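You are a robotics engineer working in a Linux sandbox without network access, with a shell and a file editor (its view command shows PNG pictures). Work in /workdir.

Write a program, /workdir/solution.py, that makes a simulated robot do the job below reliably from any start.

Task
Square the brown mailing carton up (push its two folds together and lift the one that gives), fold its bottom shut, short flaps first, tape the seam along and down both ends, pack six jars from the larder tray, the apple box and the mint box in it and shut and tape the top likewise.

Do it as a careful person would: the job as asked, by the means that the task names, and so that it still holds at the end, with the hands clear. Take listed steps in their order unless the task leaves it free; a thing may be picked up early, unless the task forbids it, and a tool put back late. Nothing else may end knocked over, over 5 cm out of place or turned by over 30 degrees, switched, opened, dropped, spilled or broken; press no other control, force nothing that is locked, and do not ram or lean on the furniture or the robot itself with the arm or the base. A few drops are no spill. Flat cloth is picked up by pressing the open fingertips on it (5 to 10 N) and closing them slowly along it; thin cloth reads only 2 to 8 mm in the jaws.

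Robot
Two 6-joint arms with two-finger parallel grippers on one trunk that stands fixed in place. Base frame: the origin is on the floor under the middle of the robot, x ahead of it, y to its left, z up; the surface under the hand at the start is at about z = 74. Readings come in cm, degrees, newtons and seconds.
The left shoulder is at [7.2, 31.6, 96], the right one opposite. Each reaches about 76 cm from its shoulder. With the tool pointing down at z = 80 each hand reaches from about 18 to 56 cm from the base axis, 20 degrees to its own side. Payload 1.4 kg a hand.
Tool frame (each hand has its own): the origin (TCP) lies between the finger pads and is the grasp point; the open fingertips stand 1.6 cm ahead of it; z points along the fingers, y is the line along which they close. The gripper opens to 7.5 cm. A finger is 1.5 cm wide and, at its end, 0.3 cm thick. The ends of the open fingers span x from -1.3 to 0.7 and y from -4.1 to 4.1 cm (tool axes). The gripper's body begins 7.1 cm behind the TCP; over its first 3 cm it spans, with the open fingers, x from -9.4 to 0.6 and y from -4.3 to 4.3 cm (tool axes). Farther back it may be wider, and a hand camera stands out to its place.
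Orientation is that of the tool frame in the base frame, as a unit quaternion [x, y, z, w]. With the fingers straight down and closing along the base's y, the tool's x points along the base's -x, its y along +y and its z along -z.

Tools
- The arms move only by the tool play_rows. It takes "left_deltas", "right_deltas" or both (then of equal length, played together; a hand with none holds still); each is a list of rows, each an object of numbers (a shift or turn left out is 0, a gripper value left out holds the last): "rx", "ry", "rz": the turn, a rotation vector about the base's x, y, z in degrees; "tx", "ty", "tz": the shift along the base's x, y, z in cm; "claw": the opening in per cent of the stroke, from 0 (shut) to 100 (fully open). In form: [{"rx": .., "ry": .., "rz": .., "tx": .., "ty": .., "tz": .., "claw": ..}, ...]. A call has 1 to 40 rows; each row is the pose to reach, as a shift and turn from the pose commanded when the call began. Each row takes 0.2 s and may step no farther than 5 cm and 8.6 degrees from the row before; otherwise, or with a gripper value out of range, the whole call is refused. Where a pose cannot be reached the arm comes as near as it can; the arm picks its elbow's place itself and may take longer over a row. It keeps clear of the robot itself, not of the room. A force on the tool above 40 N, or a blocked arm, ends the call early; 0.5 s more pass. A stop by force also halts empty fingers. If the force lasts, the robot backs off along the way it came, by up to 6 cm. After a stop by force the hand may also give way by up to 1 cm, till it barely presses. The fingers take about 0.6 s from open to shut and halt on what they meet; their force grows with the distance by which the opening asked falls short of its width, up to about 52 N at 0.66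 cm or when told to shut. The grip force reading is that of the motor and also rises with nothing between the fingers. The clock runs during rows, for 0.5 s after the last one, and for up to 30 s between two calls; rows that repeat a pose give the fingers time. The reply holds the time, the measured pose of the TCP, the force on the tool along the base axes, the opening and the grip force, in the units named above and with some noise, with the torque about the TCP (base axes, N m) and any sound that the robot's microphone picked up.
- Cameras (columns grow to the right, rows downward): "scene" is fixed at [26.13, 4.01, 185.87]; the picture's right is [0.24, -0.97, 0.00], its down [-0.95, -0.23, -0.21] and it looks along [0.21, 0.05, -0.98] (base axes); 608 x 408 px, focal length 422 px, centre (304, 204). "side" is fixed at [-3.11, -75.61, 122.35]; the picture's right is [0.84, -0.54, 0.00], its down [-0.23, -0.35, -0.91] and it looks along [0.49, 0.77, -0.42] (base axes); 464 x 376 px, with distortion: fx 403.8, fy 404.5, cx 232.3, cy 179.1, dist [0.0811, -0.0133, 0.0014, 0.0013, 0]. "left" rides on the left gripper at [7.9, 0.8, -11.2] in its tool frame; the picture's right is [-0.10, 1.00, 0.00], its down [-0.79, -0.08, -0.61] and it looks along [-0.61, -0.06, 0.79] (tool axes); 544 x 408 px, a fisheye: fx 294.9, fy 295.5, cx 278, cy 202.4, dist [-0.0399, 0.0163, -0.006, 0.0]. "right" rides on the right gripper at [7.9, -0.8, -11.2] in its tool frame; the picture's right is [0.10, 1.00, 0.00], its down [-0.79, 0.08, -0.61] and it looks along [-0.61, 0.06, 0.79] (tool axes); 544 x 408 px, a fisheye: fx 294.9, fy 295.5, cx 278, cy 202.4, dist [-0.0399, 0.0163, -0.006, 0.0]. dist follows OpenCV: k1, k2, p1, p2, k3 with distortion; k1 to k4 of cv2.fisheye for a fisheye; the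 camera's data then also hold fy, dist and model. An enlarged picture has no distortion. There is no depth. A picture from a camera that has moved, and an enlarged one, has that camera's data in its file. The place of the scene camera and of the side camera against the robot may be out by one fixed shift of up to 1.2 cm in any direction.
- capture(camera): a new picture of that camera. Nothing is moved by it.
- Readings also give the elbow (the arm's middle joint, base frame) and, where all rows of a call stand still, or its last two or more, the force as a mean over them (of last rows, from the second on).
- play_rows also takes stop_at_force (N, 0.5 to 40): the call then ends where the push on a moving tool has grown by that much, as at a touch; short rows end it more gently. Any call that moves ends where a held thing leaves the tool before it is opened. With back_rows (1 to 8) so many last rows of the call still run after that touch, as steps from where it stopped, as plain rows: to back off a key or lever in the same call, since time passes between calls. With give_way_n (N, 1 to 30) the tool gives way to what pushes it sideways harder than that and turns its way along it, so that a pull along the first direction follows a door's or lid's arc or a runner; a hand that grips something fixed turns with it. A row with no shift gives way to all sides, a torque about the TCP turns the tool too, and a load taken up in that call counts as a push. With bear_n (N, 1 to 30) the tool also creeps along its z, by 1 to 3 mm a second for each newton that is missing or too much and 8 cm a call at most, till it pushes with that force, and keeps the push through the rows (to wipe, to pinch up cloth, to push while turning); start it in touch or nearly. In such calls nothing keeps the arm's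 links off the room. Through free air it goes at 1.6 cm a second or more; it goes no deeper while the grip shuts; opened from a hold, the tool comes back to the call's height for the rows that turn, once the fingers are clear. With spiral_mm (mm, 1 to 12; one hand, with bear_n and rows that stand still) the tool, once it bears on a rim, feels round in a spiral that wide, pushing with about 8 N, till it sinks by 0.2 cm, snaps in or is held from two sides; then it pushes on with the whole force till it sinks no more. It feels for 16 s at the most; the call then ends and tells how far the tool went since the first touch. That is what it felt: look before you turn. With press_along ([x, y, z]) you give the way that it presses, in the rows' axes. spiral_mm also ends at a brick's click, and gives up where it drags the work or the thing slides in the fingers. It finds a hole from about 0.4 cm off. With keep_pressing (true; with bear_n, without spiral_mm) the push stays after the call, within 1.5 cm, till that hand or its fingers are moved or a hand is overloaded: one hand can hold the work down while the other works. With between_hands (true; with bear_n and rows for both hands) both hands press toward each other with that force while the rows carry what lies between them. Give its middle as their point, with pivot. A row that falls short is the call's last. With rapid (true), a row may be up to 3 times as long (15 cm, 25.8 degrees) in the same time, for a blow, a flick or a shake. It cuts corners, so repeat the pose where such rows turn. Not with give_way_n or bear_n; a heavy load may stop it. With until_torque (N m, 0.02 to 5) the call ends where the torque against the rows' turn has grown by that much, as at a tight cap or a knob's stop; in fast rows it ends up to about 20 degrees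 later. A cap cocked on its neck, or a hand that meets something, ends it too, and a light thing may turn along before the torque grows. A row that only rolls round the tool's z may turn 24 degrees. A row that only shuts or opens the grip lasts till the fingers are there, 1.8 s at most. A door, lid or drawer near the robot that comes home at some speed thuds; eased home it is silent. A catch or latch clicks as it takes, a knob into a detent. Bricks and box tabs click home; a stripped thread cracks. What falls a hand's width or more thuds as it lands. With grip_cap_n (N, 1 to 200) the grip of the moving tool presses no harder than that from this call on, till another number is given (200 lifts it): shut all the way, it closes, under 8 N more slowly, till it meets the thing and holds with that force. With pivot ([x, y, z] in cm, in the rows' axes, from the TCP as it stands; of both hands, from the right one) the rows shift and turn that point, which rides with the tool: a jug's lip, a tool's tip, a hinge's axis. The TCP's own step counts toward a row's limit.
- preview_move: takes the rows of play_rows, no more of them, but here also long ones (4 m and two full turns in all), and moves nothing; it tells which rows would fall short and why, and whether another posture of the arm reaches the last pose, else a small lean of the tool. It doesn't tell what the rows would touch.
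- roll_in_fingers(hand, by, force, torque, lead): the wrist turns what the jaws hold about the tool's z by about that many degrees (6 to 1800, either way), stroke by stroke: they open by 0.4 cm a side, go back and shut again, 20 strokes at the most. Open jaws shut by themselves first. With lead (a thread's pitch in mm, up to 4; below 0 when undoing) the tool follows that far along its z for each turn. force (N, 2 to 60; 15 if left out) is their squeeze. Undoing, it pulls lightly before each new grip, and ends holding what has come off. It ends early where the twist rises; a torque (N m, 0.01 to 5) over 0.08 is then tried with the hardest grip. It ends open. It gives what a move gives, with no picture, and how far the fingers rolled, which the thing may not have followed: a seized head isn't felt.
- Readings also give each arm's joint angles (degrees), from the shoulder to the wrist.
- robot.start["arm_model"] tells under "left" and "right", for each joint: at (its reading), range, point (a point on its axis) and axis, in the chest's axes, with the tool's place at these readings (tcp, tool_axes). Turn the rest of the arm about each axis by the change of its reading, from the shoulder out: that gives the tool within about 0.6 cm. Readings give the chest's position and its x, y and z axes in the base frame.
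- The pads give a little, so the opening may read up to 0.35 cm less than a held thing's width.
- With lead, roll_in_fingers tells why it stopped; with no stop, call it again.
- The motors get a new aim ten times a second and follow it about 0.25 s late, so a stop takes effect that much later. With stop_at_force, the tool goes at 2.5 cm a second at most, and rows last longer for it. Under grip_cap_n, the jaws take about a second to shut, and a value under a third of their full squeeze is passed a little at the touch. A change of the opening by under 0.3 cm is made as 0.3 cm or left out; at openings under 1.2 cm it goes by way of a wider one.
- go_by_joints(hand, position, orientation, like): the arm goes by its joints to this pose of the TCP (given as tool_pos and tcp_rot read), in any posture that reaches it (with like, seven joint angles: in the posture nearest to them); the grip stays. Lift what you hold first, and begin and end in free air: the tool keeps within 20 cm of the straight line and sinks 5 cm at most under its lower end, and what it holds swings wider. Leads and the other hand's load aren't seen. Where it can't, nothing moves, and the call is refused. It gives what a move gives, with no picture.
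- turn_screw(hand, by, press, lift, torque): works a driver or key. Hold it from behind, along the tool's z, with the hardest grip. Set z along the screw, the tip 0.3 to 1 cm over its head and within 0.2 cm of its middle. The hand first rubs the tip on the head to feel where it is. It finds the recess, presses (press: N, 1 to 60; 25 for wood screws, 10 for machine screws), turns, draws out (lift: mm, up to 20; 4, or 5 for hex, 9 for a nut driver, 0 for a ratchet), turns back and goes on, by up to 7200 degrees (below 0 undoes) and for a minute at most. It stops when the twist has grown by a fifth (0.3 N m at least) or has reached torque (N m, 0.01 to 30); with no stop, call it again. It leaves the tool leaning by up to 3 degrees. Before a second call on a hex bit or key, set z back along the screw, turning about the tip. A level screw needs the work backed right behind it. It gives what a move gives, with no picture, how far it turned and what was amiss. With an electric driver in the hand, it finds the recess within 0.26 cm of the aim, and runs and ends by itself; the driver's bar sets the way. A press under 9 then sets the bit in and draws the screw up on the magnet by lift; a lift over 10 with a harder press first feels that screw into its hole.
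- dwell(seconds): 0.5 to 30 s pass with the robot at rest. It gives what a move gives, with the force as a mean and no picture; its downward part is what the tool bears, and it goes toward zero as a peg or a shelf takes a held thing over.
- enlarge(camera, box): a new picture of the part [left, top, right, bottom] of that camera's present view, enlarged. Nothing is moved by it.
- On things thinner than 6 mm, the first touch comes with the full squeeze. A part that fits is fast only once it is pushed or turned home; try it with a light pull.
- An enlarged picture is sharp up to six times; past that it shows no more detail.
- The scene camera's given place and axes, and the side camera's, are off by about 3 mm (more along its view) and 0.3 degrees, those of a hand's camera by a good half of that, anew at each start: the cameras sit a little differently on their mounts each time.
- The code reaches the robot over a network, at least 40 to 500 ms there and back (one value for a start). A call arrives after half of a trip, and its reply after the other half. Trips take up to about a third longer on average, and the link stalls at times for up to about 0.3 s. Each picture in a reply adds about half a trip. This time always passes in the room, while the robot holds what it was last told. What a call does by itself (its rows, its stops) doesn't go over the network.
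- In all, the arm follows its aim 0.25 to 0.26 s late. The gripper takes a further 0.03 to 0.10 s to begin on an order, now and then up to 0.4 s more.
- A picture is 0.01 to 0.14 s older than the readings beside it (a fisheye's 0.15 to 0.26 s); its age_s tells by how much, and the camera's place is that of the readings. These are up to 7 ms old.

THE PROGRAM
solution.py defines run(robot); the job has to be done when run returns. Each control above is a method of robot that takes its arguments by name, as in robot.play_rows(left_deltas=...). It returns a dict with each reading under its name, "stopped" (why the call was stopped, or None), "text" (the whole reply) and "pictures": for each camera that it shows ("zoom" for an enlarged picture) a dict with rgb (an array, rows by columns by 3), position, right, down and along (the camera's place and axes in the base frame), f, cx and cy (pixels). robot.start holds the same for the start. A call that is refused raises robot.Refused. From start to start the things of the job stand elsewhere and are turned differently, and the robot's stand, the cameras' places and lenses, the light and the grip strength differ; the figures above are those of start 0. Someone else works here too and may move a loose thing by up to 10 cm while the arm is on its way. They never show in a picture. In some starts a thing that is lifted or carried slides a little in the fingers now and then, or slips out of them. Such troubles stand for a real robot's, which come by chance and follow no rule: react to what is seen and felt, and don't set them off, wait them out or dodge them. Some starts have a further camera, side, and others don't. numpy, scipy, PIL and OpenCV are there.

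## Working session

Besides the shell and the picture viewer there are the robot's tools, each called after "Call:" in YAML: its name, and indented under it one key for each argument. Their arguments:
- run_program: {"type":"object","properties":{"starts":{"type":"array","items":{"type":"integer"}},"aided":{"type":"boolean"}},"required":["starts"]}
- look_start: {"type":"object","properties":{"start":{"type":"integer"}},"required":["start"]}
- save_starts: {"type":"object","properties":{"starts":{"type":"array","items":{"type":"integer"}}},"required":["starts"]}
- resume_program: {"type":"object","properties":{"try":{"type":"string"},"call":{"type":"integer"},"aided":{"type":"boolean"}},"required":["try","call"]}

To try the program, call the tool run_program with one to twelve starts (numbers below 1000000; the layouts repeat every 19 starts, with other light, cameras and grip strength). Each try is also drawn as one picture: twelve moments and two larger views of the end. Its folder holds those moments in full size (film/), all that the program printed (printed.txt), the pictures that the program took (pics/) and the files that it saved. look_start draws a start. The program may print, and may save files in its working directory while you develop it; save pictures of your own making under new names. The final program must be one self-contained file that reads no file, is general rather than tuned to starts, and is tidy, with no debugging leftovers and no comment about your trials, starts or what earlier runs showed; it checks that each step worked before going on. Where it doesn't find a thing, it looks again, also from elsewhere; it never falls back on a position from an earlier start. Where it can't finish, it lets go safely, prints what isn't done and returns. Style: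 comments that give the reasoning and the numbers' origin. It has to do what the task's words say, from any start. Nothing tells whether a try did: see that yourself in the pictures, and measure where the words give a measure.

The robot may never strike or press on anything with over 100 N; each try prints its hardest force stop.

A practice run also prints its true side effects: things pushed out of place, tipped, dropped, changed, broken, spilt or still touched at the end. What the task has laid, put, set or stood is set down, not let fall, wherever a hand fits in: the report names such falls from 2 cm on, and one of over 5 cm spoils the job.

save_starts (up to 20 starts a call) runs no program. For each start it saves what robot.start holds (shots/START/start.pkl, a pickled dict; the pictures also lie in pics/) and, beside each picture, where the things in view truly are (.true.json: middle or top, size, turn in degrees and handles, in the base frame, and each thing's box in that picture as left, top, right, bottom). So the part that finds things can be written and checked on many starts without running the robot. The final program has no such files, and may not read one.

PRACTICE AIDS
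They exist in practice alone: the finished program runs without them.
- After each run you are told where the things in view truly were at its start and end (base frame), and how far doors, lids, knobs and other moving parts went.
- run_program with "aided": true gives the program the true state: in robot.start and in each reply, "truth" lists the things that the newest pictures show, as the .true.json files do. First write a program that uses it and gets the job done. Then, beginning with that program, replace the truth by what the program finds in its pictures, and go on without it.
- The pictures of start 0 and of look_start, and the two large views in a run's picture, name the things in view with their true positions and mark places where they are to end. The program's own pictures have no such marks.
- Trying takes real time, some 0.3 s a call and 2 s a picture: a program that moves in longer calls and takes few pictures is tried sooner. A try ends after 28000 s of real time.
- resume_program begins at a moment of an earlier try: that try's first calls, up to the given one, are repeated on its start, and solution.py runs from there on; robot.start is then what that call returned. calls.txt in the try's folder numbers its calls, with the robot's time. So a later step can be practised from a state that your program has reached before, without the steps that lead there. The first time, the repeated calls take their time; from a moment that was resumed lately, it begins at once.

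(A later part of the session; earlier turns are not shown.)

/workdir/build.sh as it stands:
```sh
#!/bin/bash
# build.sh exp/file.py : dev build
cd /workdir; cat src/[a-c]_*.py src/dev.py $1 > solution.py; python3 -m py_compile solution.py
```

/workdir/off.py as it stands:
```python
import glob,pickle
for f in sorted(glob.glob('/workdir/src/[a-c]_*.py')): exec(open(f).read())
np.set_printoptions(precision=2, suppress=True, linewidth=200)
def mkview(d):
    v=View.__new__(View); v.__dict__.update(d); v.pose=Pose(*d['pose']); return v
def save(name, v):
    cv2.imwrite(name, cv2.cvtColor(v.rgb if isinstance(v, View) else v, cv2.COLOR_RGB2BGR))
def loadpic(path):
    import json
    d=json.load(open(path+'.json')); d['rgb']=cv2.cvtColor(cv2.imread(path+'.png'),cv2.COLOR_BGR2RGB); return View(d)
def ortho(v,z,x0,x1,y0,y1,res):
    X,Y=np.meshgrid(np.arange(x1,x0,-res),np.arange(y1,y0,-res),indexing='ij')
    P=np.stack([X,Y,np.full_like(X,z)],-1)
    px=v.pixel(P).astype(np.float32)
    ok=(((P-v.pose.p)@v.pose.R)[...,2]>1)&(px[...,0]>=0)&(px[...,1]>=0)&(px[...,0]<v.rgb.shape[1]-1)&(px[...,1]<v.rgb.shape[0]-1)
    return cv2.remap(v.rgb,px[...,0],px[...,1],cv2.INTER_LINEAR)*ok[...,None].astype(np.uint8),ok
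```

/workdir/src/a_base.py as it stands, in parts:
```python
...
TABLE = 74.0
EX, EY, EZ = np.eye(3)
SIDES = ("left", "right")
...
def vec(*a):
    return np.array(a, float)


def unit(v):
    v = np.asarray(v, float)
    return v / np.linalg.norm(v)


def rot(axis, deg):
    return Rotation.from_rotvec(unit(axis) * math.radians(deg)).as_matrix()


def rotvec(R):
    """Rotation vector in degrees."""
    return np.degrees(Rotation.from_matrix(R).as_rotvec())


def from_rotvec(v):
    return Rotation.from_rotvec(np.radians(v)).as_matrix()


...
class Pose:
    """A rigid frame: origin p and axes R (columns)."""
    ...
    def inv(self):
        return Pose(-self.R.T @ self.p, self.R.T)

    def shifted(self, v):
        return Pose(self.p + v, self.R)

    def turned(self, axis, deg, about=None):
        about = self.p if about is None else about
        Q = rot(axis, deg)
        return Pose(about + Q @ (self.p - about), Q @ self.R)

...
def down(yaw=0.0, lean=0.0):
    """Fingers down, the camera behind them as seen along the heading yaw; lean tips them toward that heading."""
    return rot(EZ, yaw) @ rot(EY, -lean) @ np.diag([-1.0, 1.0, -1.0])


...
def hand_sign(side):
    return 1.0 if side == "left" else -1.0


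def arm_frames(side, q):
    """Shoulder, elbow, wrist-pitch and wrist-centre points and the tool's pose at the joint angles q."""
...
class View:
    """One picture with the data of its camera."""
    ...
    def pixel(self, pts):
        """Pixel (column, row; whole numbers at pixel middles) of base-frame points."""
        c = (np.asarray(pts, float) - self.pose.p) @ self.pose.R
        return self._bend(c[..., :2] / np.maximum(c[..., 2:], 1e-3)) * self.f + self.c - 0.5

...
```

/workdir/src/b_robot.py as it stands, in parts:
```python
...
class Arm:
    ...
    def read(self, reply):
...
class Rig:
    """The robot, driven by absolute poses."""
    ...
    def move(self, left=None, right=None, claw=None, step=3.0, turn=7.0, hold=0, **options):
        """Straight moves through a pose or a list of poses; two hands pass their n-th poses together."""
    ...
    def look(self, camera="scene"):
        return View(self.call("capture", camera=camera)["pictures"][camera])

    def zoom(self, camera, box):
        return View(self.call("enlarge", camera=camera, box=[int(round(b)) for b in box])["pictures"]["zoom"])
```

View /workdir/v.png

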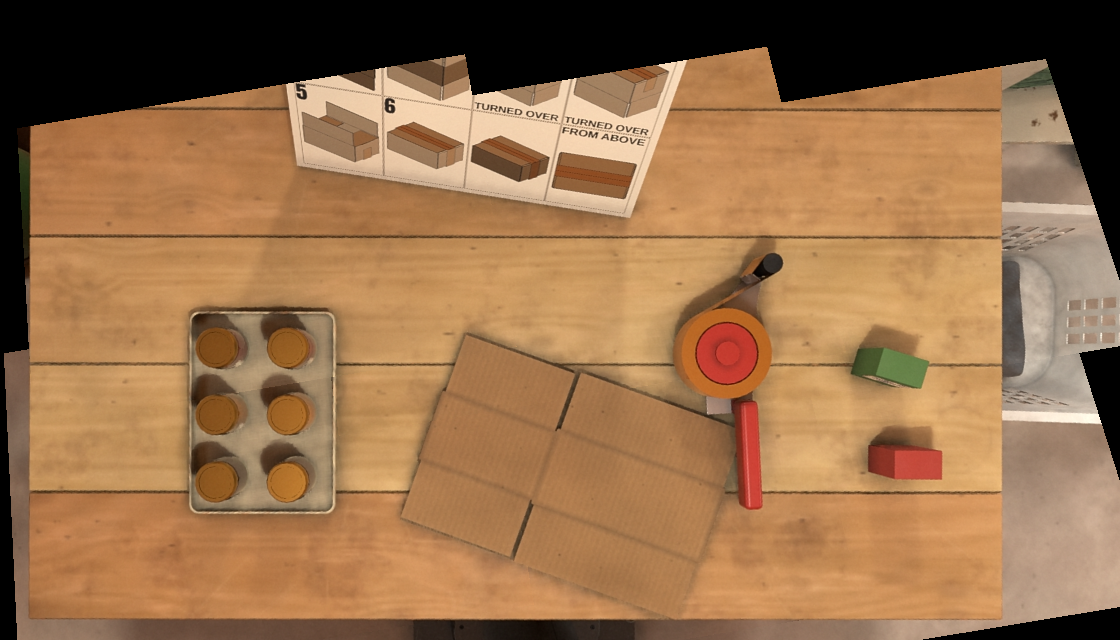

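View /workdir/v2.png

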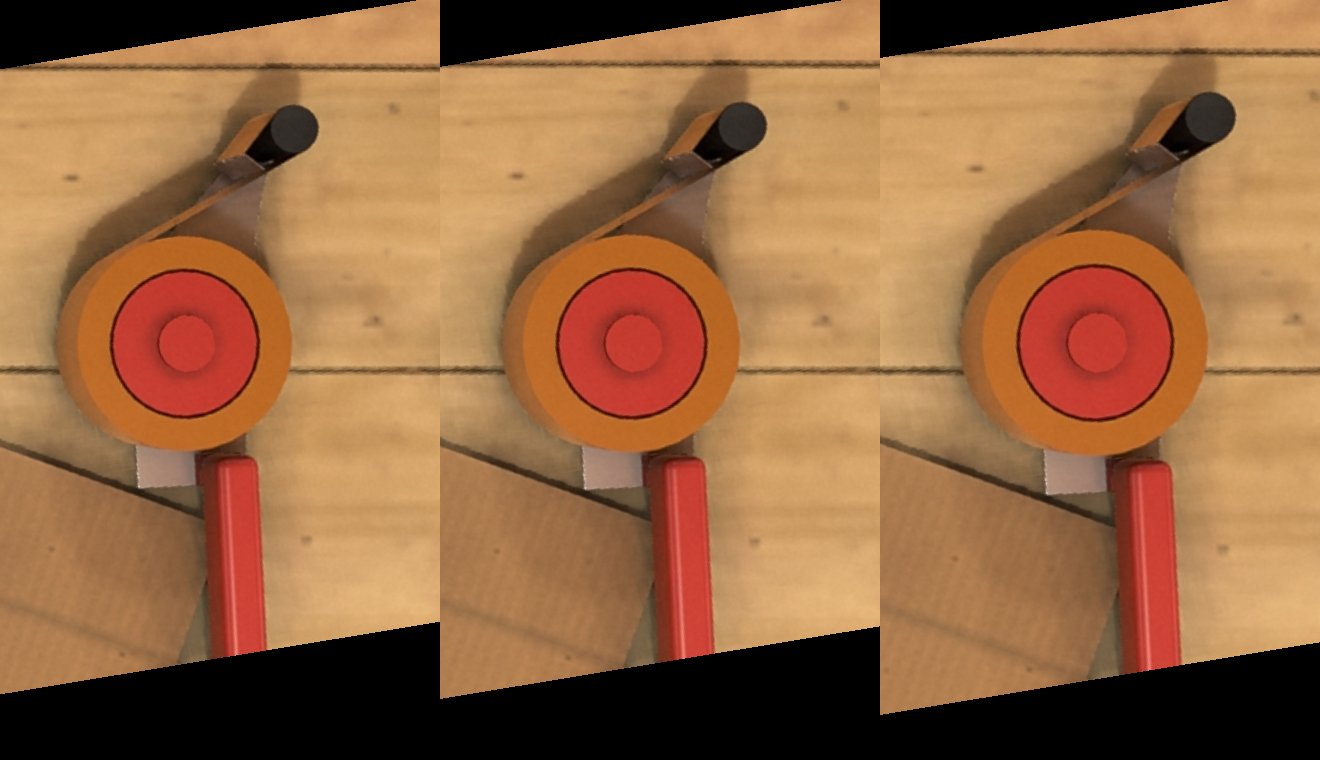

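```bash
cd /workdir; cat > reg.py <<'E'
exec(open('/workdir/off.py').read())
import time
RES=0.15
class Map:
    def __init__(s,tiles):
        s.x1,s.y1=90,70
        X,Y=np.meshgrid(np.arange(s.x1,12,-RES),np.arange(s.y1,-70,-RES),indexing='ij')
        s.P=np.stack([X,Y,np.full_like(X,74)],-1)
        acc=np.zeros(X.shape+(3,),np.float32);w=np.zeros(X.shape,np.float32)
        for t in tiles:
            o,ok=sample(t,s.P); k=cv2.distanceTransform(ok.astype(np.uint8),cv2.DIST_L2,3)
            acc+=o*k[...,None];w+=k
        s.rgb=acc/np.maximum(w,1e-3)[...,None]; s.ok=w>0
def sample(v,P,mask=None):
    px=v.pixel(P).astype(np.float32)
    m=np.ones(v.rgb.shape[:2],np.uint8) if mask is None else mask
    ok=(cv2.remap(m,px[...,0],px[...,1],cv2.INTER_NEAREST)>0)&(((P-v.pose.p)@v.pose.R[:,2])>1)
    return cv2.remap(v.rgb,px[...,0],px[...,1],cv2.INTER_LINEAR).astype(np.float32),ok
def blur(a,s): return cv2.GaussianBlur(a,(0,0),s)
def grain(rgb,ok,s):
    g=np.log(rgb.mean(-1)+8).astype(np.float32); k=ok.astype(np.float32)
    d=(blur(g*k,s)/(blur(k,s)+1e-4)-blur(g*k,3*s)/(blur(k,3*s)+1e-4))*k
    return d/np.sqrt(blur(d*d,5*s)/(blur(k,5*s)+1e-3)+0.006**2)
def handmask(v):
    dark=(v.rgb.max(-1)<60).astype(np.uint8)
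    dark=cv2.dilate(cv2.morphologyEx(dark,cv2.MORPH_OPEN,np.ones((7,7),np.uint8)),np.ones((15,15),np.uint8))
    m=1-dark; m[300:]=0; m[:3]=0; m[:,:3]=0; m[:,-3:]=0
    return m
def register(M,v,pivot,dbg=None):
    c=v.pose.p+v.pose.R[:,2]*10
    i,j=int((M.x1-c[0])/RES),int((M.y1-c[1])/RES); h=int(30/RES)
    sl=(slice(max(i-h,0),i+h),slice(max(j-h,0),j+h))
    P,rgb,mok=M.P[sl],M.rgb[sl],M.ok[sl]
    hm=handmask(v)
    near=np.linalg.norm(P[...,:2]-v.pose.p[:2],axis=-1)<1.3*(v.pose.p[2]-74)
    base=v.pose
    # coarse
    P2=P[::2,::2]; A=grain(rgb[::2,::2],mok[::2,::2],1.0); best=(-1,)
    for yaw in np.arange(-7.5,7.6,1.5):
        v.pose=base.turned(EZ,yaw,pivot); o,ok=sample(v,P2,hm); ok&=near[::2,::2]
        B=grain(o,ok,1.0); r=14
        cc=cv2.matchTemplate(np.pad(A,r),B,cv2.TM_CCORR)/max(ok.sum(),1)
        k=np.unravel_index(cc.argmax(),cc.shape)
        if cc.max()>best[0]: best=(cc.max(),v.pose,-(np.array(k)-r)*2*RES)
    _,pose,sh=best
    H=pose.p[2]-74; hp=pivot[2]-74
    v.pose=pose.turned(np.cross(EZ,vec(*sh,0))+1e-9,-math.degrees(np.linalg.norm(sh)/max(hp,8))*0.5,pivot).shifted(vec(*sh,0)*0.5)
    v.pose=pose.shifted(vec(*sh,0))
    for s,st,its in ((1.5,2,8),(1.0,2,6),(1.2,1,6)):
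        Ps=P[::st,::st]; A=grain(rgb[::st,::st],mok[::st,::st],s)
        for it in range(its):
            o,ok=sample(v,Ps,hm); ok&=near[::st,::st]&mok[::st,::st]
            B=grain(o,ok,s); ok=cv2.erode(ok.astype(np.uint8),np.ones((5,5),np.uint8))>0
            ncc=blur(A*B,8*s)/np.sqrt(blur(A*A,8*s)*blur(B*B,8*s)+1e-3)
            w=np.clip(ncc,0.0,1)**3*ok/(1+(A-B)**2)
            gi,gj=np.gradient((A+B)/2); g=np.stack([-gi,-gj],-1)[ok]/(RES*st)
            d=Ps[ok]-v.pose.p
            n=np.column_stack([g,-(g*d[:,:2]).sum(1)/d[:,2]])
            J=np.hstack([n,np.cross(d,n)*np.pi/180]); ww=w[ok]
            Hs=J.T@(J*ww[:,None])
            dx=np.linalg.solve(Hs+np.eye(6)*1,J.T@(ww*(B-A)[ok]))*1.3
            v.pose=Pose(v.pose.p+dx[:3],from_rotvec(dx[3:])@v.pose.R)
    if dbg is not None: dbg.append(cv2.resize(np.clip(np.stack([A,B,ncc*ok*2],-1)*50+128,0,255).astype(np.uint8),(300,300)))
    out=v.pose; v.pose=base
    return out,float(ncc[ok].mean()),int((ncc[ok]>0.6).sum()),Hs,dx
if __name__=='__main__':
  import sys
  for s in sys.argv[1:]:
    D=pickle.load(open(f'runs/004_start{s}/data.pkl','rb'))
    M=Map([mkview(t) for t in D['tiles']]); dbg=[];out=[]
    for side,d,q,p,R in sorted(D['shots'],key=lambda a:a[0]):
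        v=mkview(d); t=time.time()
        T,sc,n,Hs,dx=register(M,v,p,dbg)
        tool=T@v.pose.inv()@Pose(p,R)
        print(side[0],q.round(0),'dp',tool.p-p,'dR(tool)',R.T@rotvec(tool.R@R.T),'%.2f %d'%(sc,n),np.abs(dx).max().round(2))
        out.append((side,q,p,R,tool.p,tool.R,sc,n,Hs,T.p))
    pickle.dump(out,open(f'reg{s}.pkl','wb')); print(time.time()-t)
    save('v.png',np.vstack([np.hstack(dbg[k:k+4]) for k in (0,4,16,20)]))
E
python3 reg.py 12
```

```text
l [-26.  26.  90.  50.  82.  33.] dp [-1.11  0.06  0.02] dR(tool) [ 0.24  2.44 -2.97] 0.57 35779 0.0
l [-2. 20. 99. 57. 79.  1.] dp [-1.28  0.11  0.48] dR(tool) [-1.57  1.57 -2.35] 0.32 26136 0.01
l [-29.   9. 100.  70.  71. -92.] dp [-1.13  0.62 -0.11] dR(tool) [ 1.29 -1.59 -3.27] 0.38 22388 0.0
l [ -5.  29.  67.  57.  88. -20.] dp [-1.54  0.57 -0.35] dR(tool) [ 1.86  1.37 -2.72] 0.65 48762 0.0
l [ -7.  -7. 106.  61.  78.  13.] dp [-1.47  0.37 -0.13] dR(tool) [ 0.73  1.79 -2.89] 0.46 39151 0.0
l [-18.   7. 101.  52.  67. -33.] dp [-1.49  0.46 -0.37] dR(tool) [ 1.73  0.06 -3.47] 0.45 27439 0.0
l [-14.  17.  85.  79.  78. -54.] dp [-1.31  0.75  0.06] dR(tool) [ 1.91 -0.42 -3.18] 0.52 41850 0.0
l [ 11.  12. 106.  60.  70. -17.] dp [-1.21  0.51 -0.36] dR(tool) [ 0.05  2.03 -2.71] 0.43 25572 0.01
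l [  7. -12. 132.  42.  86. -52.] dp [-1.25 -0.22  0.4 ] dR(tool) [ 0.42  3.75 -1.47] 0.39 17784 0.02
l [ -7.   5. 116.  52.  92. -40.] dp [-1.39  0.6  -0.04] dR(tool) [ 2.23  0.2  -2.49] 0.49 35069 0.0
l [-37.  14. 115.  44.  50. -48.] dp [-1.06  0.24 -0.03] dR(tool) [ 1.64 -0.37 -3.79] 0.32 3413 0.04
l [ -4.  19. 101.  52.  69. -31.] dp [-1.56 -0.2   0.54] dR(tool) [-1.91  2.08 -1.85] 0.37 16630 0.01
l [ -1.  10. 109.  58. 103. -26.] dp [-1.39  0.66 -0.01] dR(tool) [ 2.03  0.86 -2.5 ] 0.50 39066 0.23
l [ 22.  20. 102.  58. 119.  48.] dp [-2.07  0.11 -1.3 ] dR(tool) [-0.48 -2.84 -2.73] 0.42 12423 0.04
l [ 14.  22.  75.  78. 106. -29.] dp [-1.41  0.82 -0.03] dR(tool) [ 1.88  0.84 -2.15] 0.54 56022 0.0
l [  2.  17.  92.  52.  89. -35.] dp [-1.51  1.11 -0.44] dR(tool) [ 2.27  0.23 -2.34] 0.55 46044 0.16
r [  3.  10. 117.  31.  92. -36.] dp [-1.14  1.53 -0.03] dR(tool) [ 5.76  1.78 -2.49] 0.41 11391 0.08
r [ -5.  11.  84.  81.  65. -59.] dp [-1.23 -0.15 -0.94] dR(tool) [ 2.54  0.19 -2.7 ] 0.45 22290 0.06
r [ 4. 22. 75. 63. 77. 18.] dp [-1.09  0.37 -0.21] dR(tool) [ 1.52 -2.14 -1.22] 0.62 49190 0.0
r [ -8.  46.  54.  75. 112.  46.] dp [-1.21  0.56 -0.01] dR(tool) [ 0.27 -2.37 -0.23] 0.46 28136 0.0
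r [ 12.  11. 116.  46. 103.  17.] dp [-1.6   0.68 -0.72] dR(tool) [ 3.16 -4.68 -0.78] 0.46 19499 0.02
r [  1.  31.  82.  80.  81. -74.] dp [-0.75  0.63 -0.33] dR(tool) [ 2.92  2.04 -1.13] 0.45 23382 0.69
r [ -4.  26.  68.  81.  81. -34.] dp [-1.19  0.32 -0.74] dR(tool) [ 2.84 -0.89 -1.74] 0.49 39217 0.06
r [-14.  26.  74.  51.  77. -11.] dp [-1.12  0.41 -0.11] dR(tool) [ 2.1  -0.93 -1.08] 0.53 28279 0.0
r [  4.  29.  88.  44.  88. -62.] dp [-1.12  0.9  -0.3 ] dR(tool) [ 3.54  0.91 -0.94] 0.48 23970 0.02
r [-28.   4.  99.  58.  82. -18.] dp [-1.35  0.   -0.34] dR(tool) [ 1.92 -0.93 -1.08] 0.37 22952 0.0
r [-10.  19.  86.  51.  91. -22.] dp [-1.13  0.42 -0.06] dR(tool) [ 2.15 -1.02 -0.79] 0.45 29610 0.0
r [ -0.  -9. 120.  42. 111.  15.] dp [-1.24  0.37  0.14] dR(tool) [ 1.18 -2.24 -0.16] 0.32 12261 0.0
r [  3.  10.  88.  56.  80. -36.] dp [-1.26  0.24 -0.4 ] dR(tool) [ 3.15 -0.9  -1.11] 0.55 32141 0.0
r [-10.  40.  71.  78.  79. -22.] dp [-1.21  0.53 -0.82] dR(tool) [ 3.65 -1.67 -1.38] 0.42 26707 0.06
r [-28.  17.  84.  81.  84. -16.] dp [-1.37  0.01 -0.56] dR(tool) [ 1.94 -1.13 -1.48] 0.38 30520 0.0
r [17. 45. 52. 64. 89. -6.] dp [-0.95  0.74 -0.03] dR(tool) [ 2.37 -1.39 -0.96] 0.58 38369 0.01
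0.4878547191619873
```

View /workdir/v.png

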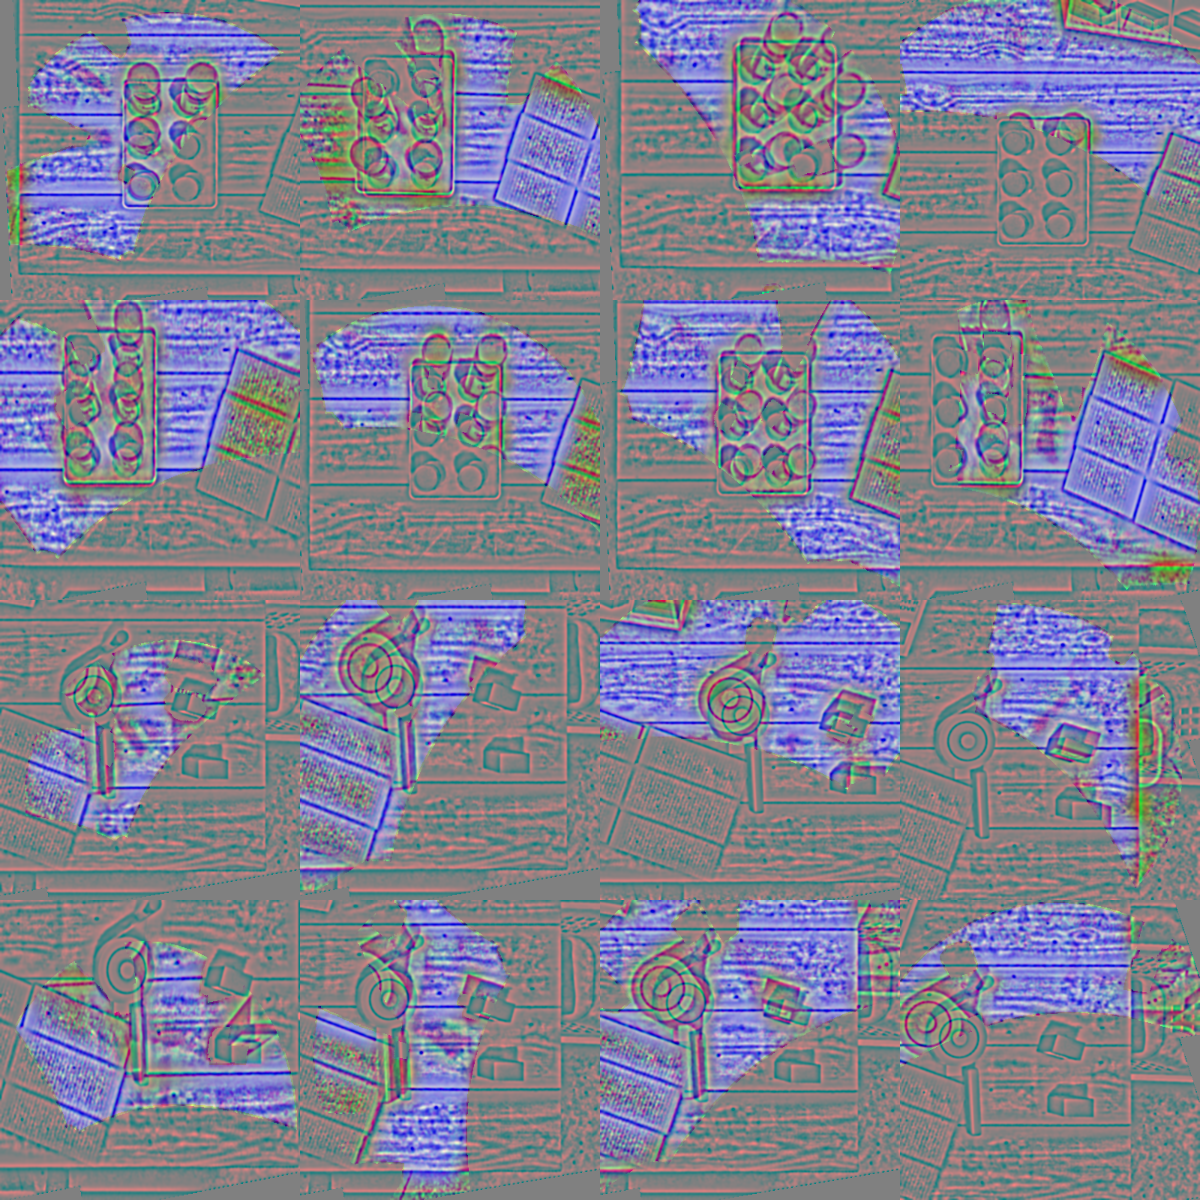

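```bash
cd /workdir; cat > reg2.py <<'E'
exec(open('/workdir/reg.py').read().split("if __name__")[0])
import json,sys
for s in sys.argv[1:]:
    D=pickle.load(open(f'runs/004_start{s}/data.pkl','rb'))
    M=Map([mkview(t) for t in D['tiles']]); dbg=[];out=[]
    T=json.load(open(f'shots/{s}/pics/000_scene.true.json'))['things']
    c=T[0]; F=Pose(c['centre'],rot(EZ,c['yaw'])); L=F.inv()(M.P)
    M.ok&=~((np.abs(L[...,0]-7.5)<21.5)&(np.abs(L[...,1])<15.5))
    J=np.mean([t['centre'] for t in T if t['name']=='jar'],0)
    M.ok&=~((np.abs(M.P[...,0]-J[0])<15)&(np.abs(M.P[...,1]-J[1])<12))
    M.ok&=M.P[...,0]>20
    for side,d,q,p,R in sorted(D['shots'],key=lambda a:a[0]):
        v=mkview(d); t=time.time()
        T,sc,n,Hs,dx=register(M,v,p,dbg)
        tool=T@v.pose.inv()@Pose(p,R)
        out.append((side,q,p,R,tool.p,tool.R,sc,n,Hs,T.p,D['scene']['pose'][0],dx))
    pickle.dump(out,open(f'reg{s}.pkl','wb'))
E
python3 reg2.py 12 6 18
cat > fit.py <<'E'
exec(open('/workdir/off.py').read())
import sys
def sag(side,q):
    sh,el,pi,ce,T=arm_frames(side,q); u=rot(EZ,-hand_sign(side)*q[0])@EX
    m=[(0.5*(sh+el),1.2),(0.5*(el+pi),1.0),(0.5*(pi+ce),0.7),(ce+T.R[:,2]*7,0.9)]
    return vec(0,sum(w*(p-sh)@u for p,w in m),sum(w*(p-el)@u for p,w in m[1:]),sum(w*(p-pi)@u for p,w in m[2:]),0.9*7*math.cos(math.radians(q[4]))*(unit(ce-pi)@-EZ),0)/100
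for s in sys.argv[1:]:
    out=[o for o in pickle.load(open(f'reg{s}.pkl','rb')) if o[7]>8000 and o[6]>0.4 and np.abs(o[11]).max()<0.03]
    for mode in (0,1,2):
        def res(x,full=False):
            r=[]
            for side,q,p,R,tp,tR,sc,n,Hs,cp,sp,_ in out:
                k=0 if side=='left' else 6
                dq=x[k:k+6]+(np.r_[0,x[18:22],0]*sag(side,q) if mode else 0)
                T=arm_frames(side,q+dq)[-1]@arm_frames(side,q)[-1].inv()@Pose(p,R)
                if mode==2: T=T@Pose(x[22+k:25+k],from_rotvec(x[25+k:28+k]))
                # scene frame: shift, small turn
                c=vec(45,0,74); Q=from_rotvec(x[15:18]); sc_=1+x[14]/100
                Tp=c+sc_*Q@(T.p-c)+vec(x[12],x[13],0)
                r.append(np.r_[tp-Tp,rotvec(tR@(Q@T.R).T)*0.3])
            r=np.array(r)
            return r if full else np.r_[r.ravel(),x*0.01,x[15:17]*2,x[22:]*0.3]
        f=optimize.least_squares(res,np.zeros(34),loss='soft_l1',f_scale=0.1)
        r=res(f.x,True)
        print(s,mode,len(out),'rms',np.sqrt((r**2).mean(0))/[1,1,1,.3,.3,.3],'\n  L',f.x[:6],'R',f.x[6:12],'scene',f.x[12:18],'sag',f.x[18:22],f.x[22:] if mode==2 else '')
    if s=='12':
        for o,e in zip(out,r): print(o[0][0],o[1].round(0),e/[1,1,1,.3,.3,.3],o[7])
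E
python3 fit.py 12 6 18
```

```text
12 0 27 rms [0.09 0.15 0.09 0.23 0.2  0.16] 
  L [-1.44  0.19 -0.12  1.67 -1.41  2.25] R [ 1.16  0.03  0.34 -2.06  2.04 -0.92] scene [-1.21  0.28 -0.09  0.03 -0.04 -0.99] sag [0. 0. 0. 0.] 
12 1 27 rms [0.08 0.14 0.08 0.22 0.13 0.16] 
  L [-1.37  0.21 -0.86  1.49 -1.41  2.31] R [ 1.2   0.08 -0.42 -2.23  2.03 -0.87] scene [-1.22  0.29  0.06  0.03 -0.04 -0.99] sag [-0.06  1.46  3.39  0.49] 
12 2 27 rms [0.04 0.07 0.07 0.21 0.12 0.16] 
  L [-1.44  0.26 -0.68  1.44 -1.52  2.41] R [ 1.64 -0.27 -0.11 -2.07  1.97 -0.61] scene [-1.11  0.08  0.02  0.03 -0.03 -1.16] sag [-0.02  1.16  3.27  4.51] [ 0.31  0.12 -0.12 -0.11 -0.03 -0.01 -0.01 -0.17  0.14  0.1   0.04  0.01]
l [-26.  26.  90.  50.  82.  33.] [ 0.01 -0.01 -0.05 -0.33  0.07 -0.06] 32105
l [-2. 20. 99. 57. 79.  1.] [ 0.09  0.03 -0.07  0.12  0.15  0.23] 17678
l [-29.   9. 100.  70.  71. -92.] [-0.03  0.02 -0.08 -0.16 -0.04  0.02] 21024
l [ -5.  29.  67.  57.  88. -20.] [-0.04 -0.03  0.07 -0.05  0.1  -0.08] 44134
l [ -7.  -7. 106.  61.  78.  13.] [-0.02 -0.03 -0.06  0.16 -0.09 -0.08] 29320
l [-18.   7. 101.  52.  67. -33.] [-0.08 -0.09  0.09 -0.16 -0.11  0.21] 22273
l [-14.  17.  85.  79.  78. -54.] [-0.03  0.12 -0.02 -0.07 -0.1   0.14] 35458
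l [  7. -12. 132.  42.  86. -52.] [ 0.01  0.04  0.01  0.06 -0.2  -0.07] 12249
l [ -7.   5. 116.  52.  92. -40.] [-0.   -0.01 -0.02 -0.17 -0.08 -0.19] 30063
l [ -1.  10. 109.  58. 103. -26.] [ 0.01  0.06 -0.   -0.03  0.05  0.16] 34851
l [ 14.  22.  75.  78. 106. -29.] [ 0.03 -0.09  0.06  0.24  0.05 -0.05] 44078
l [  2.  17.  92.  52.  89. -35.] [ 0.03 -0.01  0.05  0.07  0.12 -0.13] 36405
r [  3.  10. 117.  31.  92. -36.] [0.   0.   0.04 0.07 0.02 0.05] 12451
r [ -5.  11.  84.  81.  65. -59.] [-0.12  0.04  0.01 -0.19 -0.08  0.04] 14258
r [ 4. 22. 75. 63. 77. 18.] [ 0.02 -0.09  0.05 -0.16 -0.09 -0.25] 44372
r [ -8.  46.  54.  75. 112.  46.] [ 0.01  0.15 -0.01 -0.01  0.24 -0.19] 28137
r [ 12.  11. 116.  46. 103.  17.] [ 0.01  0.06  0.1  -0.23 -0.01 -0.06] 16587
r [  1.  31.  82.  80.  81. -74.] [-0.01  0.02  0.03 -0.17 -0.28  0.2 ] 20502
r [ -4.  26.  68.  81.  81. -34.] [-0.06  0.04 -0.08  0.04  0.11  0.26] 33087
r [-14.  26.  74.  51.  77. -11.] [ 0.04  0.05 -0.01  0.16  0.12 -0.16] 28222
r [  4.  29.  88.  44.  88. -62.] [0.01 0.02 0.   0.04 0.08 0.03] 25492
r [-28.   4.  99.  58.  82. -18.] [-0.01 -0.08 -0.19  0.4  -0.15 -0.02] 22772
r [-10.  19.  86.  51.  91. -22.] [ 0.03 -0.02 -0.04  0.41 -0.06  0.1 ] 28038
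r [  3.  10.  88.  56.  80. -36.] [ 0.02 -0.2   0.02 -0.05 -0.19 -0.33] 22332
r [-10.  40.  71.  78.  79. -22.] [ 0.04 -0.03  0.02  0.13 -0.06  0.06] 24616
r [-28.  17.  84.  81.  84. -16.] [-0.05 -0.03 -0.16  0.56 -0.11  0.25] 30008
r [17. 45. 52. 64. 89. -6.] [ 0.01 -0.01  0.05 -0.19  0.06 -0.11] 31633
6 0 28 rms [0.09 0.15 0.11 0.28 0.17 0.13] 
  L [ 0.08  0.27 -0.92 -0.52  1.07 -0.78] R [-0.06 -0.11  0.04 -3.18 -0.14  0.39] scene [-1.84  0.71  1.   -0.03 -0.02 -0.47] sag [0. 0. 0. 0.] 
6 1 28 rms [0.09 0.13 0.09 0.32 0.13 0.13] 
  L [ 0.08 -0.28 -1.56 -0.73  1.04 -0.74] R [ 0.06 -0.63 -0.75 -3.36 -0.11  0.44] scene [-1.72  0.68  1.14 -0.02 -0.02 -0.51] sag [0.32 2.02 1.89 5.63] 
6 2 28 rms [0.04 0.06 0.07 0.26 0.13 0.14] 
  L [-0.2   0.1  -0.67 -0.98  1.15 -0.84] R [ 0.44 -0.21 -0.4  -3.28 -0.08  0.63] scene [-1.53  0.56  0.94 -0.02 -0.02 -0.71] sag [ 0.15  0.82  1.24 -0.17] [ 0.21 -0.13 -0.34  0.02 -0.29  0.01  0.2  -0.21 -0.13  0.02 -0.03  0.01]
18 0 24 rms [0.09 0.11 0.07 0.22 0.21 0.11] 
  L [-2.33  0.1   0.18  0.72 -1.54 -4.16] R [ 1.59 -0.4  -0.12 -2.37 -0.61  0.44] scene [-0.52 -1.78 -0.26 -0.03 -0.02 -1.89] sag [0. 0. 0. 0.] 
18 1 24 rms [0.04 0.09 0.05 0.25 0.13 0.11] 
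  L [-2.2  -0.83  0.06  0.29 -1.53 -3.99] R [ 1.69 -1.29 -0.32 -2.82 -0.63  0.49] scene [-0.34 -1.77  0.02 -0.02 -0.02 -1.95] sag [0.52 1.62 4.89 5.41] 
18 2 24 rms [0.03 0.07 0.04 0.2  0.09 0.1 ] 
  L [-1.97 -0.35  0.16  0.61 -1.55 -3.87] R [ 1.57 -0.75  0.11 -2.93 -0.68  0.46] scene [-0.36 -1.69 -0.03 -0.02 -0.03 -1.83] sag [0.32 0.67 3.83 2.88] [ 0.03  0.11 -0.01 -0.13 -0.2  -0.    0.08  0.04 -0.24  0.14 -0.11 -0.  ]
```

```bash
cd /workdir; cat > fit2.py <<'E'
exec(open('/workdir/fit.py').read().split('for s in sys')[0])
data={s:[o for o in pickle.load(open(f'reg{s}.pkl','rb')) if o[7]>8000 and o[6]>0.4 and np.abs(o[11]).max()<0.03] for s in sys.argv[1:]}
for s,out in data.items():
    for mode in ('bt','bt br','bt tool','bt br tool','bt tool sag','bt br tool sag'):
        def res(x,full=False):
            r=[]
            for side,q,p,R,tp,tR,sc,n,Hs,cp,sp,_ in out:
                y=x[:18] if side=='left' else x[18:36]
                dq=y[:6]+(np.r_[0,x[37:41],0]*sag(side,q) if 'sag' in mode else 0)
                T=arm_frames(side,q+dq)[-1]@arm_frames(side,q)[-1].inv()@Pose(p,R)
                if 'tool' in mode: T=T@Pose(y[12:15],from_rotvec(y[15:18]))
                b=vec(6,30*hand_sign(side),92); Q=from_rotvec([y[9],y[10],0]) if 'br' in mode else np.eye(3)
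                T=Pose(b+Q@(T.p-b)+y[6:9],Q@T.R)
                c=vec(45,0,74); Tp=c+(1+x[36]/100)*(T.p-c)
                r.append(np.r_[tp-Tp,rotvec(tR@T.R.T)*0.3])
            r=np.array(r)
            return r if full else np.r_[r.ravel(),x*0.01,x[12:18]*0.3,x[30:36]*0.3]
        f=optimize.least_squares(res,np.zeros(41),loss='soft_l1',f_scale=0.1); x=f.x
        r=res(f.x,True)
        print(s,mode,'rms',np.sqrt((r**2).mean(0))/[1,1,1,.3,.3,.3],'scale',x[36].round(2),'sag',x[37:])
        if mode in('bt br tool sag','bt'):print('  L',x[:18],'\n  R',x[18:36])
E
python3 fit2.py 12 6 18
```

```text
12 bt rms [0.09 0.14 0.08 0.22 0.2  0.17] scale -0.27 sag [0. 0. 0. 0.]
  L [-0.18  0.11 -0.24  1.8  -1.36  2.51 -0.73  1.19 -0.05  0.   -0.   -0.    0.    0.    0.   -0.   -0.   -0.  ] 
  R [ 0.29 -0.06  0.02 -1.71  2.02 -0.79 -1.74  0.79 -0.18  0.    0.    0.    0.    0.    0.    0.    0.    0.  ]
12 bt br rms [0.09 0.13 0.05 0.14 0.22 0.16] scale -0.28 sag [0. 0. 0. 0.]
12 bt tool rms [0.04 0.07 0.07 0.21 0.18 0.16] scale 0.1 sag [0. 0. 0. 0.]
12 bt br tool rms [0.03 0.07 0.04 0.13 0.19 0.14] scale 0.07 sag [0. 0. 0. 0.]
12 bt tool sag rms [0.03 0.07 0.07 0.21 0.12 0.16] scale 0.16 sag [0.06 0.95 2.66 3.37]
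12 bt br tool sag rms [0.03 0.07 0.04 0.1  0.11 0.14] scale 0.15 sag [0.18 0.41 4.23 8.41]
  L [-0.29  0.77 -0.35  1.69 -1.43  2.4  -0.36  0.79 -0.25  0.06 -0.92 -0.    0.3   0.12 -0.15 -0.07 -0.02 -0.01] 
  R [ 0.59  0.33  0.32 -1.83  2.32 -0.58 -1.54  0.94 -0.21  0.38 -1.05 -0.   -0.02 -0.17  0.16  0.16 -0.02  0.01]
6 bt rms [0.1  0.14 0.1  0.28 0.16 0.12] scale 0.5 sag [0. 0. 0. 0.]
  L [ 0.73  0.42 -0.69 -0.94  1.06 -0.6  -1.68  1.34  0.25  0.    0.   -0.   -0.    0.   -0.    0.    0.   -0.  ] 
  R [-0.39  0.01  0.28 -3.58 -0.08  0.51 -2.16  0.8   0.31  0.    0.    0.    0.    0.    0.    0.    0.    0.  ]
6 bt br rms [0.09 0.14 0.09 0.15 0.14 0.12] scale 0.51 sag [0. 0. 0. 0.]
6 bt tool rms [0.04 0.06 0.07 0.26 0.16 0.14] scale 0.66 sag [0. 0. 0. 0.]
6 bt br tool rms [0.03 0.07 0.05 0.15 0.13 0.12] scale 0.64 sag [0. 0. 0. 0.]
6 bt tool sag rms [0.04 0.07 0.07 0.26 0.13 0.14] scale 0.74 sag [ 0.11  0.82  1.32 -0.22]
6 bt br tool sag rms [0.03 0.07 0.05 0.12 0.11 0.13] scale 0.75 sag [0.21 1.38 1.35 5.81]
  L [ 0.62  1.12 -0.97 -1.14  1.34 -0.8  -1.19  1.13  0.05 -0.33 -1.12 -0.    0.17 -0.14 -0.28 -0.03 -0.1   0.01] 
  R [-0.18  0.42 -0.5  -3.51  0.06  0.66 -1.88  0.96  0.24  0.1  -0.7   0.    0.21 -0.2  -0.03  0.08 -0.05  0.01]
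18 bt rms [0.09 0.1  0.07 0.23 0.21 0.11] scale -0.62 sag [0. 0. 0. 0.]
  L [-0.18  0.02  0.16  0.76 -1.53 -3.9   0.46 -0.21  0.01 -0.    0.   -0.    0.   -0.    0.    0.    0.   -0.  ] 
  R [-0.18 -0.31  0.08 -2.68 -0.57  0.56 -1.56 -0.67  0.23  0.    0.    0.    0.    0.    0.    0.    0.    0.  ]
18 bt br rms [0.09 0.1  0.06 0.15 0.2  0.12] scale -0.61 sag [0. 0. 0. 0.]
18 bt tool rms [0.03 0.07 0.05 0.18 0.18 0.1 ] scale -0.07 sag [0. 0. 0. 0.]
18 bt br tool rms [0.03 0.07 0.04 0.12 0.17 0.11] scale -0.09 sag [0. 0. 0. 0.]
18 bt tool sag rms [0.03 0.06 0.04 0.2  0.09 0.1 ] scale 0.06 sag [0.4  0.51 3.33 1.88]
18 bt br tool sag rms [0.03 0.06 0.03 0.08 0.09 0.1 ] scale 0.05 sag [0.38 0.65 3.95 7.72]
  L [-0.16  0.64 -0.05  0.96 -1.39 -3.93  0.74 -0.52 -0.27 -0.05 -1.25 -0.    0.02  0.1  -0.01 -0.1  -0.18 -0.  ] 
  R [-0.24 -0.14  0.14 -2.83 -0.73  0.49 -1.22 -0.42 -0.09 -0.1  -0.78  0.    0.07  0.03 -0.23  0.15 -0.16 -0.  ]
```

```bash
cd /workdir
cat > src/c_see.py <<'E'


# ---------------------------------------------------------------- perception

def blur(a, sigma):
    return cv2.GaussianBlur(a, (0, 0), sigma)


def disc(radius):
    n = 2 * max(1, int(round(radius))) + 1
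    return cv2.getStructuringElement(cv2.MORPH_ELLIPSE, (n, n))


def pick(image, px, mode=cv2.INTER_LINEAR):
    """The image's values at an array of pixels of any shape."""
    flat = np.ascontiguousarray(px, np.float32).reshape(-1, 2)
    n = len(flat)
    flat = np.pad(flat, ((0, -n % 1024), (0, 0))).reshape(-1, 1024, 2)
    out = cv2.remap(image, flat, None, mode)
    return out.reshape((-1,) + image.shape[2:])[:n].reshape(px.shape[:-1] + image.shape[2:])


def sample(view, pts, mask=None):
    """Colours of base-frame points in a view, and which of them it shows."""
    px = view.pixel(pts)
    if mask is None:
        mask = np.pad(np.ones(np.subtract(view.rgb.shape[:2], 4), np.uint8), 2)
    seen = (pick(mask, px, cv2.INTER_NEAREST) > 0) & ((pts - view.pose.p) @ view.pose.R[:, 2] > 1)
    return pick(view.rgb, px).astype(np.float32), seen


def grid(frame, xs, ys, res):
    """Points of a frame's x-y plane laid out as a map: x up, y to the left."""
    X, Y = np.meshgrid(np.arange(xs[1], xs[0], -res), np.arange(ys[1], ys[0], -res), indexing="ij")
    return frame(np.stack([X, Y, np.zeros_like(X)], -1))


class BenchMap(View):
    """Enlarged scene pictures joined into one that looks straight down from the scene camera's place."""
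    RES = 0.15
    XS, YS = (12.0, 88.0), (-72.0, 68.0)

    def __init__(self, tiles):
        self.points = grid(Pose((0, 0, TABLE)), self.XS, self.YS, self.RES)
        total, weight = 0.0, 0.0
        for tile in tiles:
            colours, seen = sample(tile, self.points)
            w = cv2.distanceTransform(seen.astype(np.uint8), cv2.DIST_L2, 3)
            total, weight = total + colours * w[..., None], weight + w
        self.seen = weight > 0
        eye = tiles[0].pose.p
        View.__init__(self, dict(
            rgb=(total / np.maximum(weight, 1e-3)[..., None]).round().astype(np.uint8), position=eye,
            right=-EY, down=-EX, along=-EZ, f=(eye[2] - TABLE) / self.RES,
            cx=(self.YS[1] - eye[1]) / self.RES + 0.5, cy=(self.XS[1] - eye[0]) / self.RES + 0.5))


def map_bench(rig):
    """Covers the bench with enlarged scene pictures of about 0.13 cm a pixel."""
    scene = rig.look("scene")
    height, width = scene.rgb.shape[:2]
    px = scene.pixel(grid(Pose((0, 0, TABLE)), (18, 80), (-64, 58), 3.0)).reshape(-1, 2)
    px = px[np.all((px > 0) & (px < (width, height)), axis=1)]
    size = np.minimum(1.0, 0.13 * scene.f[0] / (scene.pose.p[2] - TABLE)) * vec(width, height)
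    low, high = px.min(0), px.max(0)
    steps = [np.linspace(low[k], max(low[k], high[k] - size[k]), 1 + math.ceil(max(0, high[k] - low[k] - size[k]) / (size[k] - 6)))
             for k in (0, 1)]
    tiles = []
    for u in steps[0]:
        for v in steps[1]:
            corner = np.minimum(vec(u, v), vec(width, height) - size)
            if np.all((px >= corner) & (px <= corner + size), axis=1).sum() > 3:
                tiles.append(rig.zoom("scene", [*corner, *(corner + size)]))
    return BenchMap(tiles)
E
cat > exp/e3.py <<'E'
def dump(v): return v.__dict__|{'pose':(v.pose.p,v.pose.R)}
def run(robot):
    rig = Rig(robot)
    park={s:Pose((14,hand_sign(s)*56,98),down(hand_sign(s)*60)) for s in SIDES}
    rig.move(left=park['left'],right=park['right'],step=4.5,turn=8.5)
    M=map_bench(rig); d=dump(M); d.pop('points')
    pickle.dump({'map':d,'truth':Rig.truth},open('data.pkl','wb'))
E
./build.sh exp/e3.py; rm runs/002*/pics/* 
```

```text
(no output)
```

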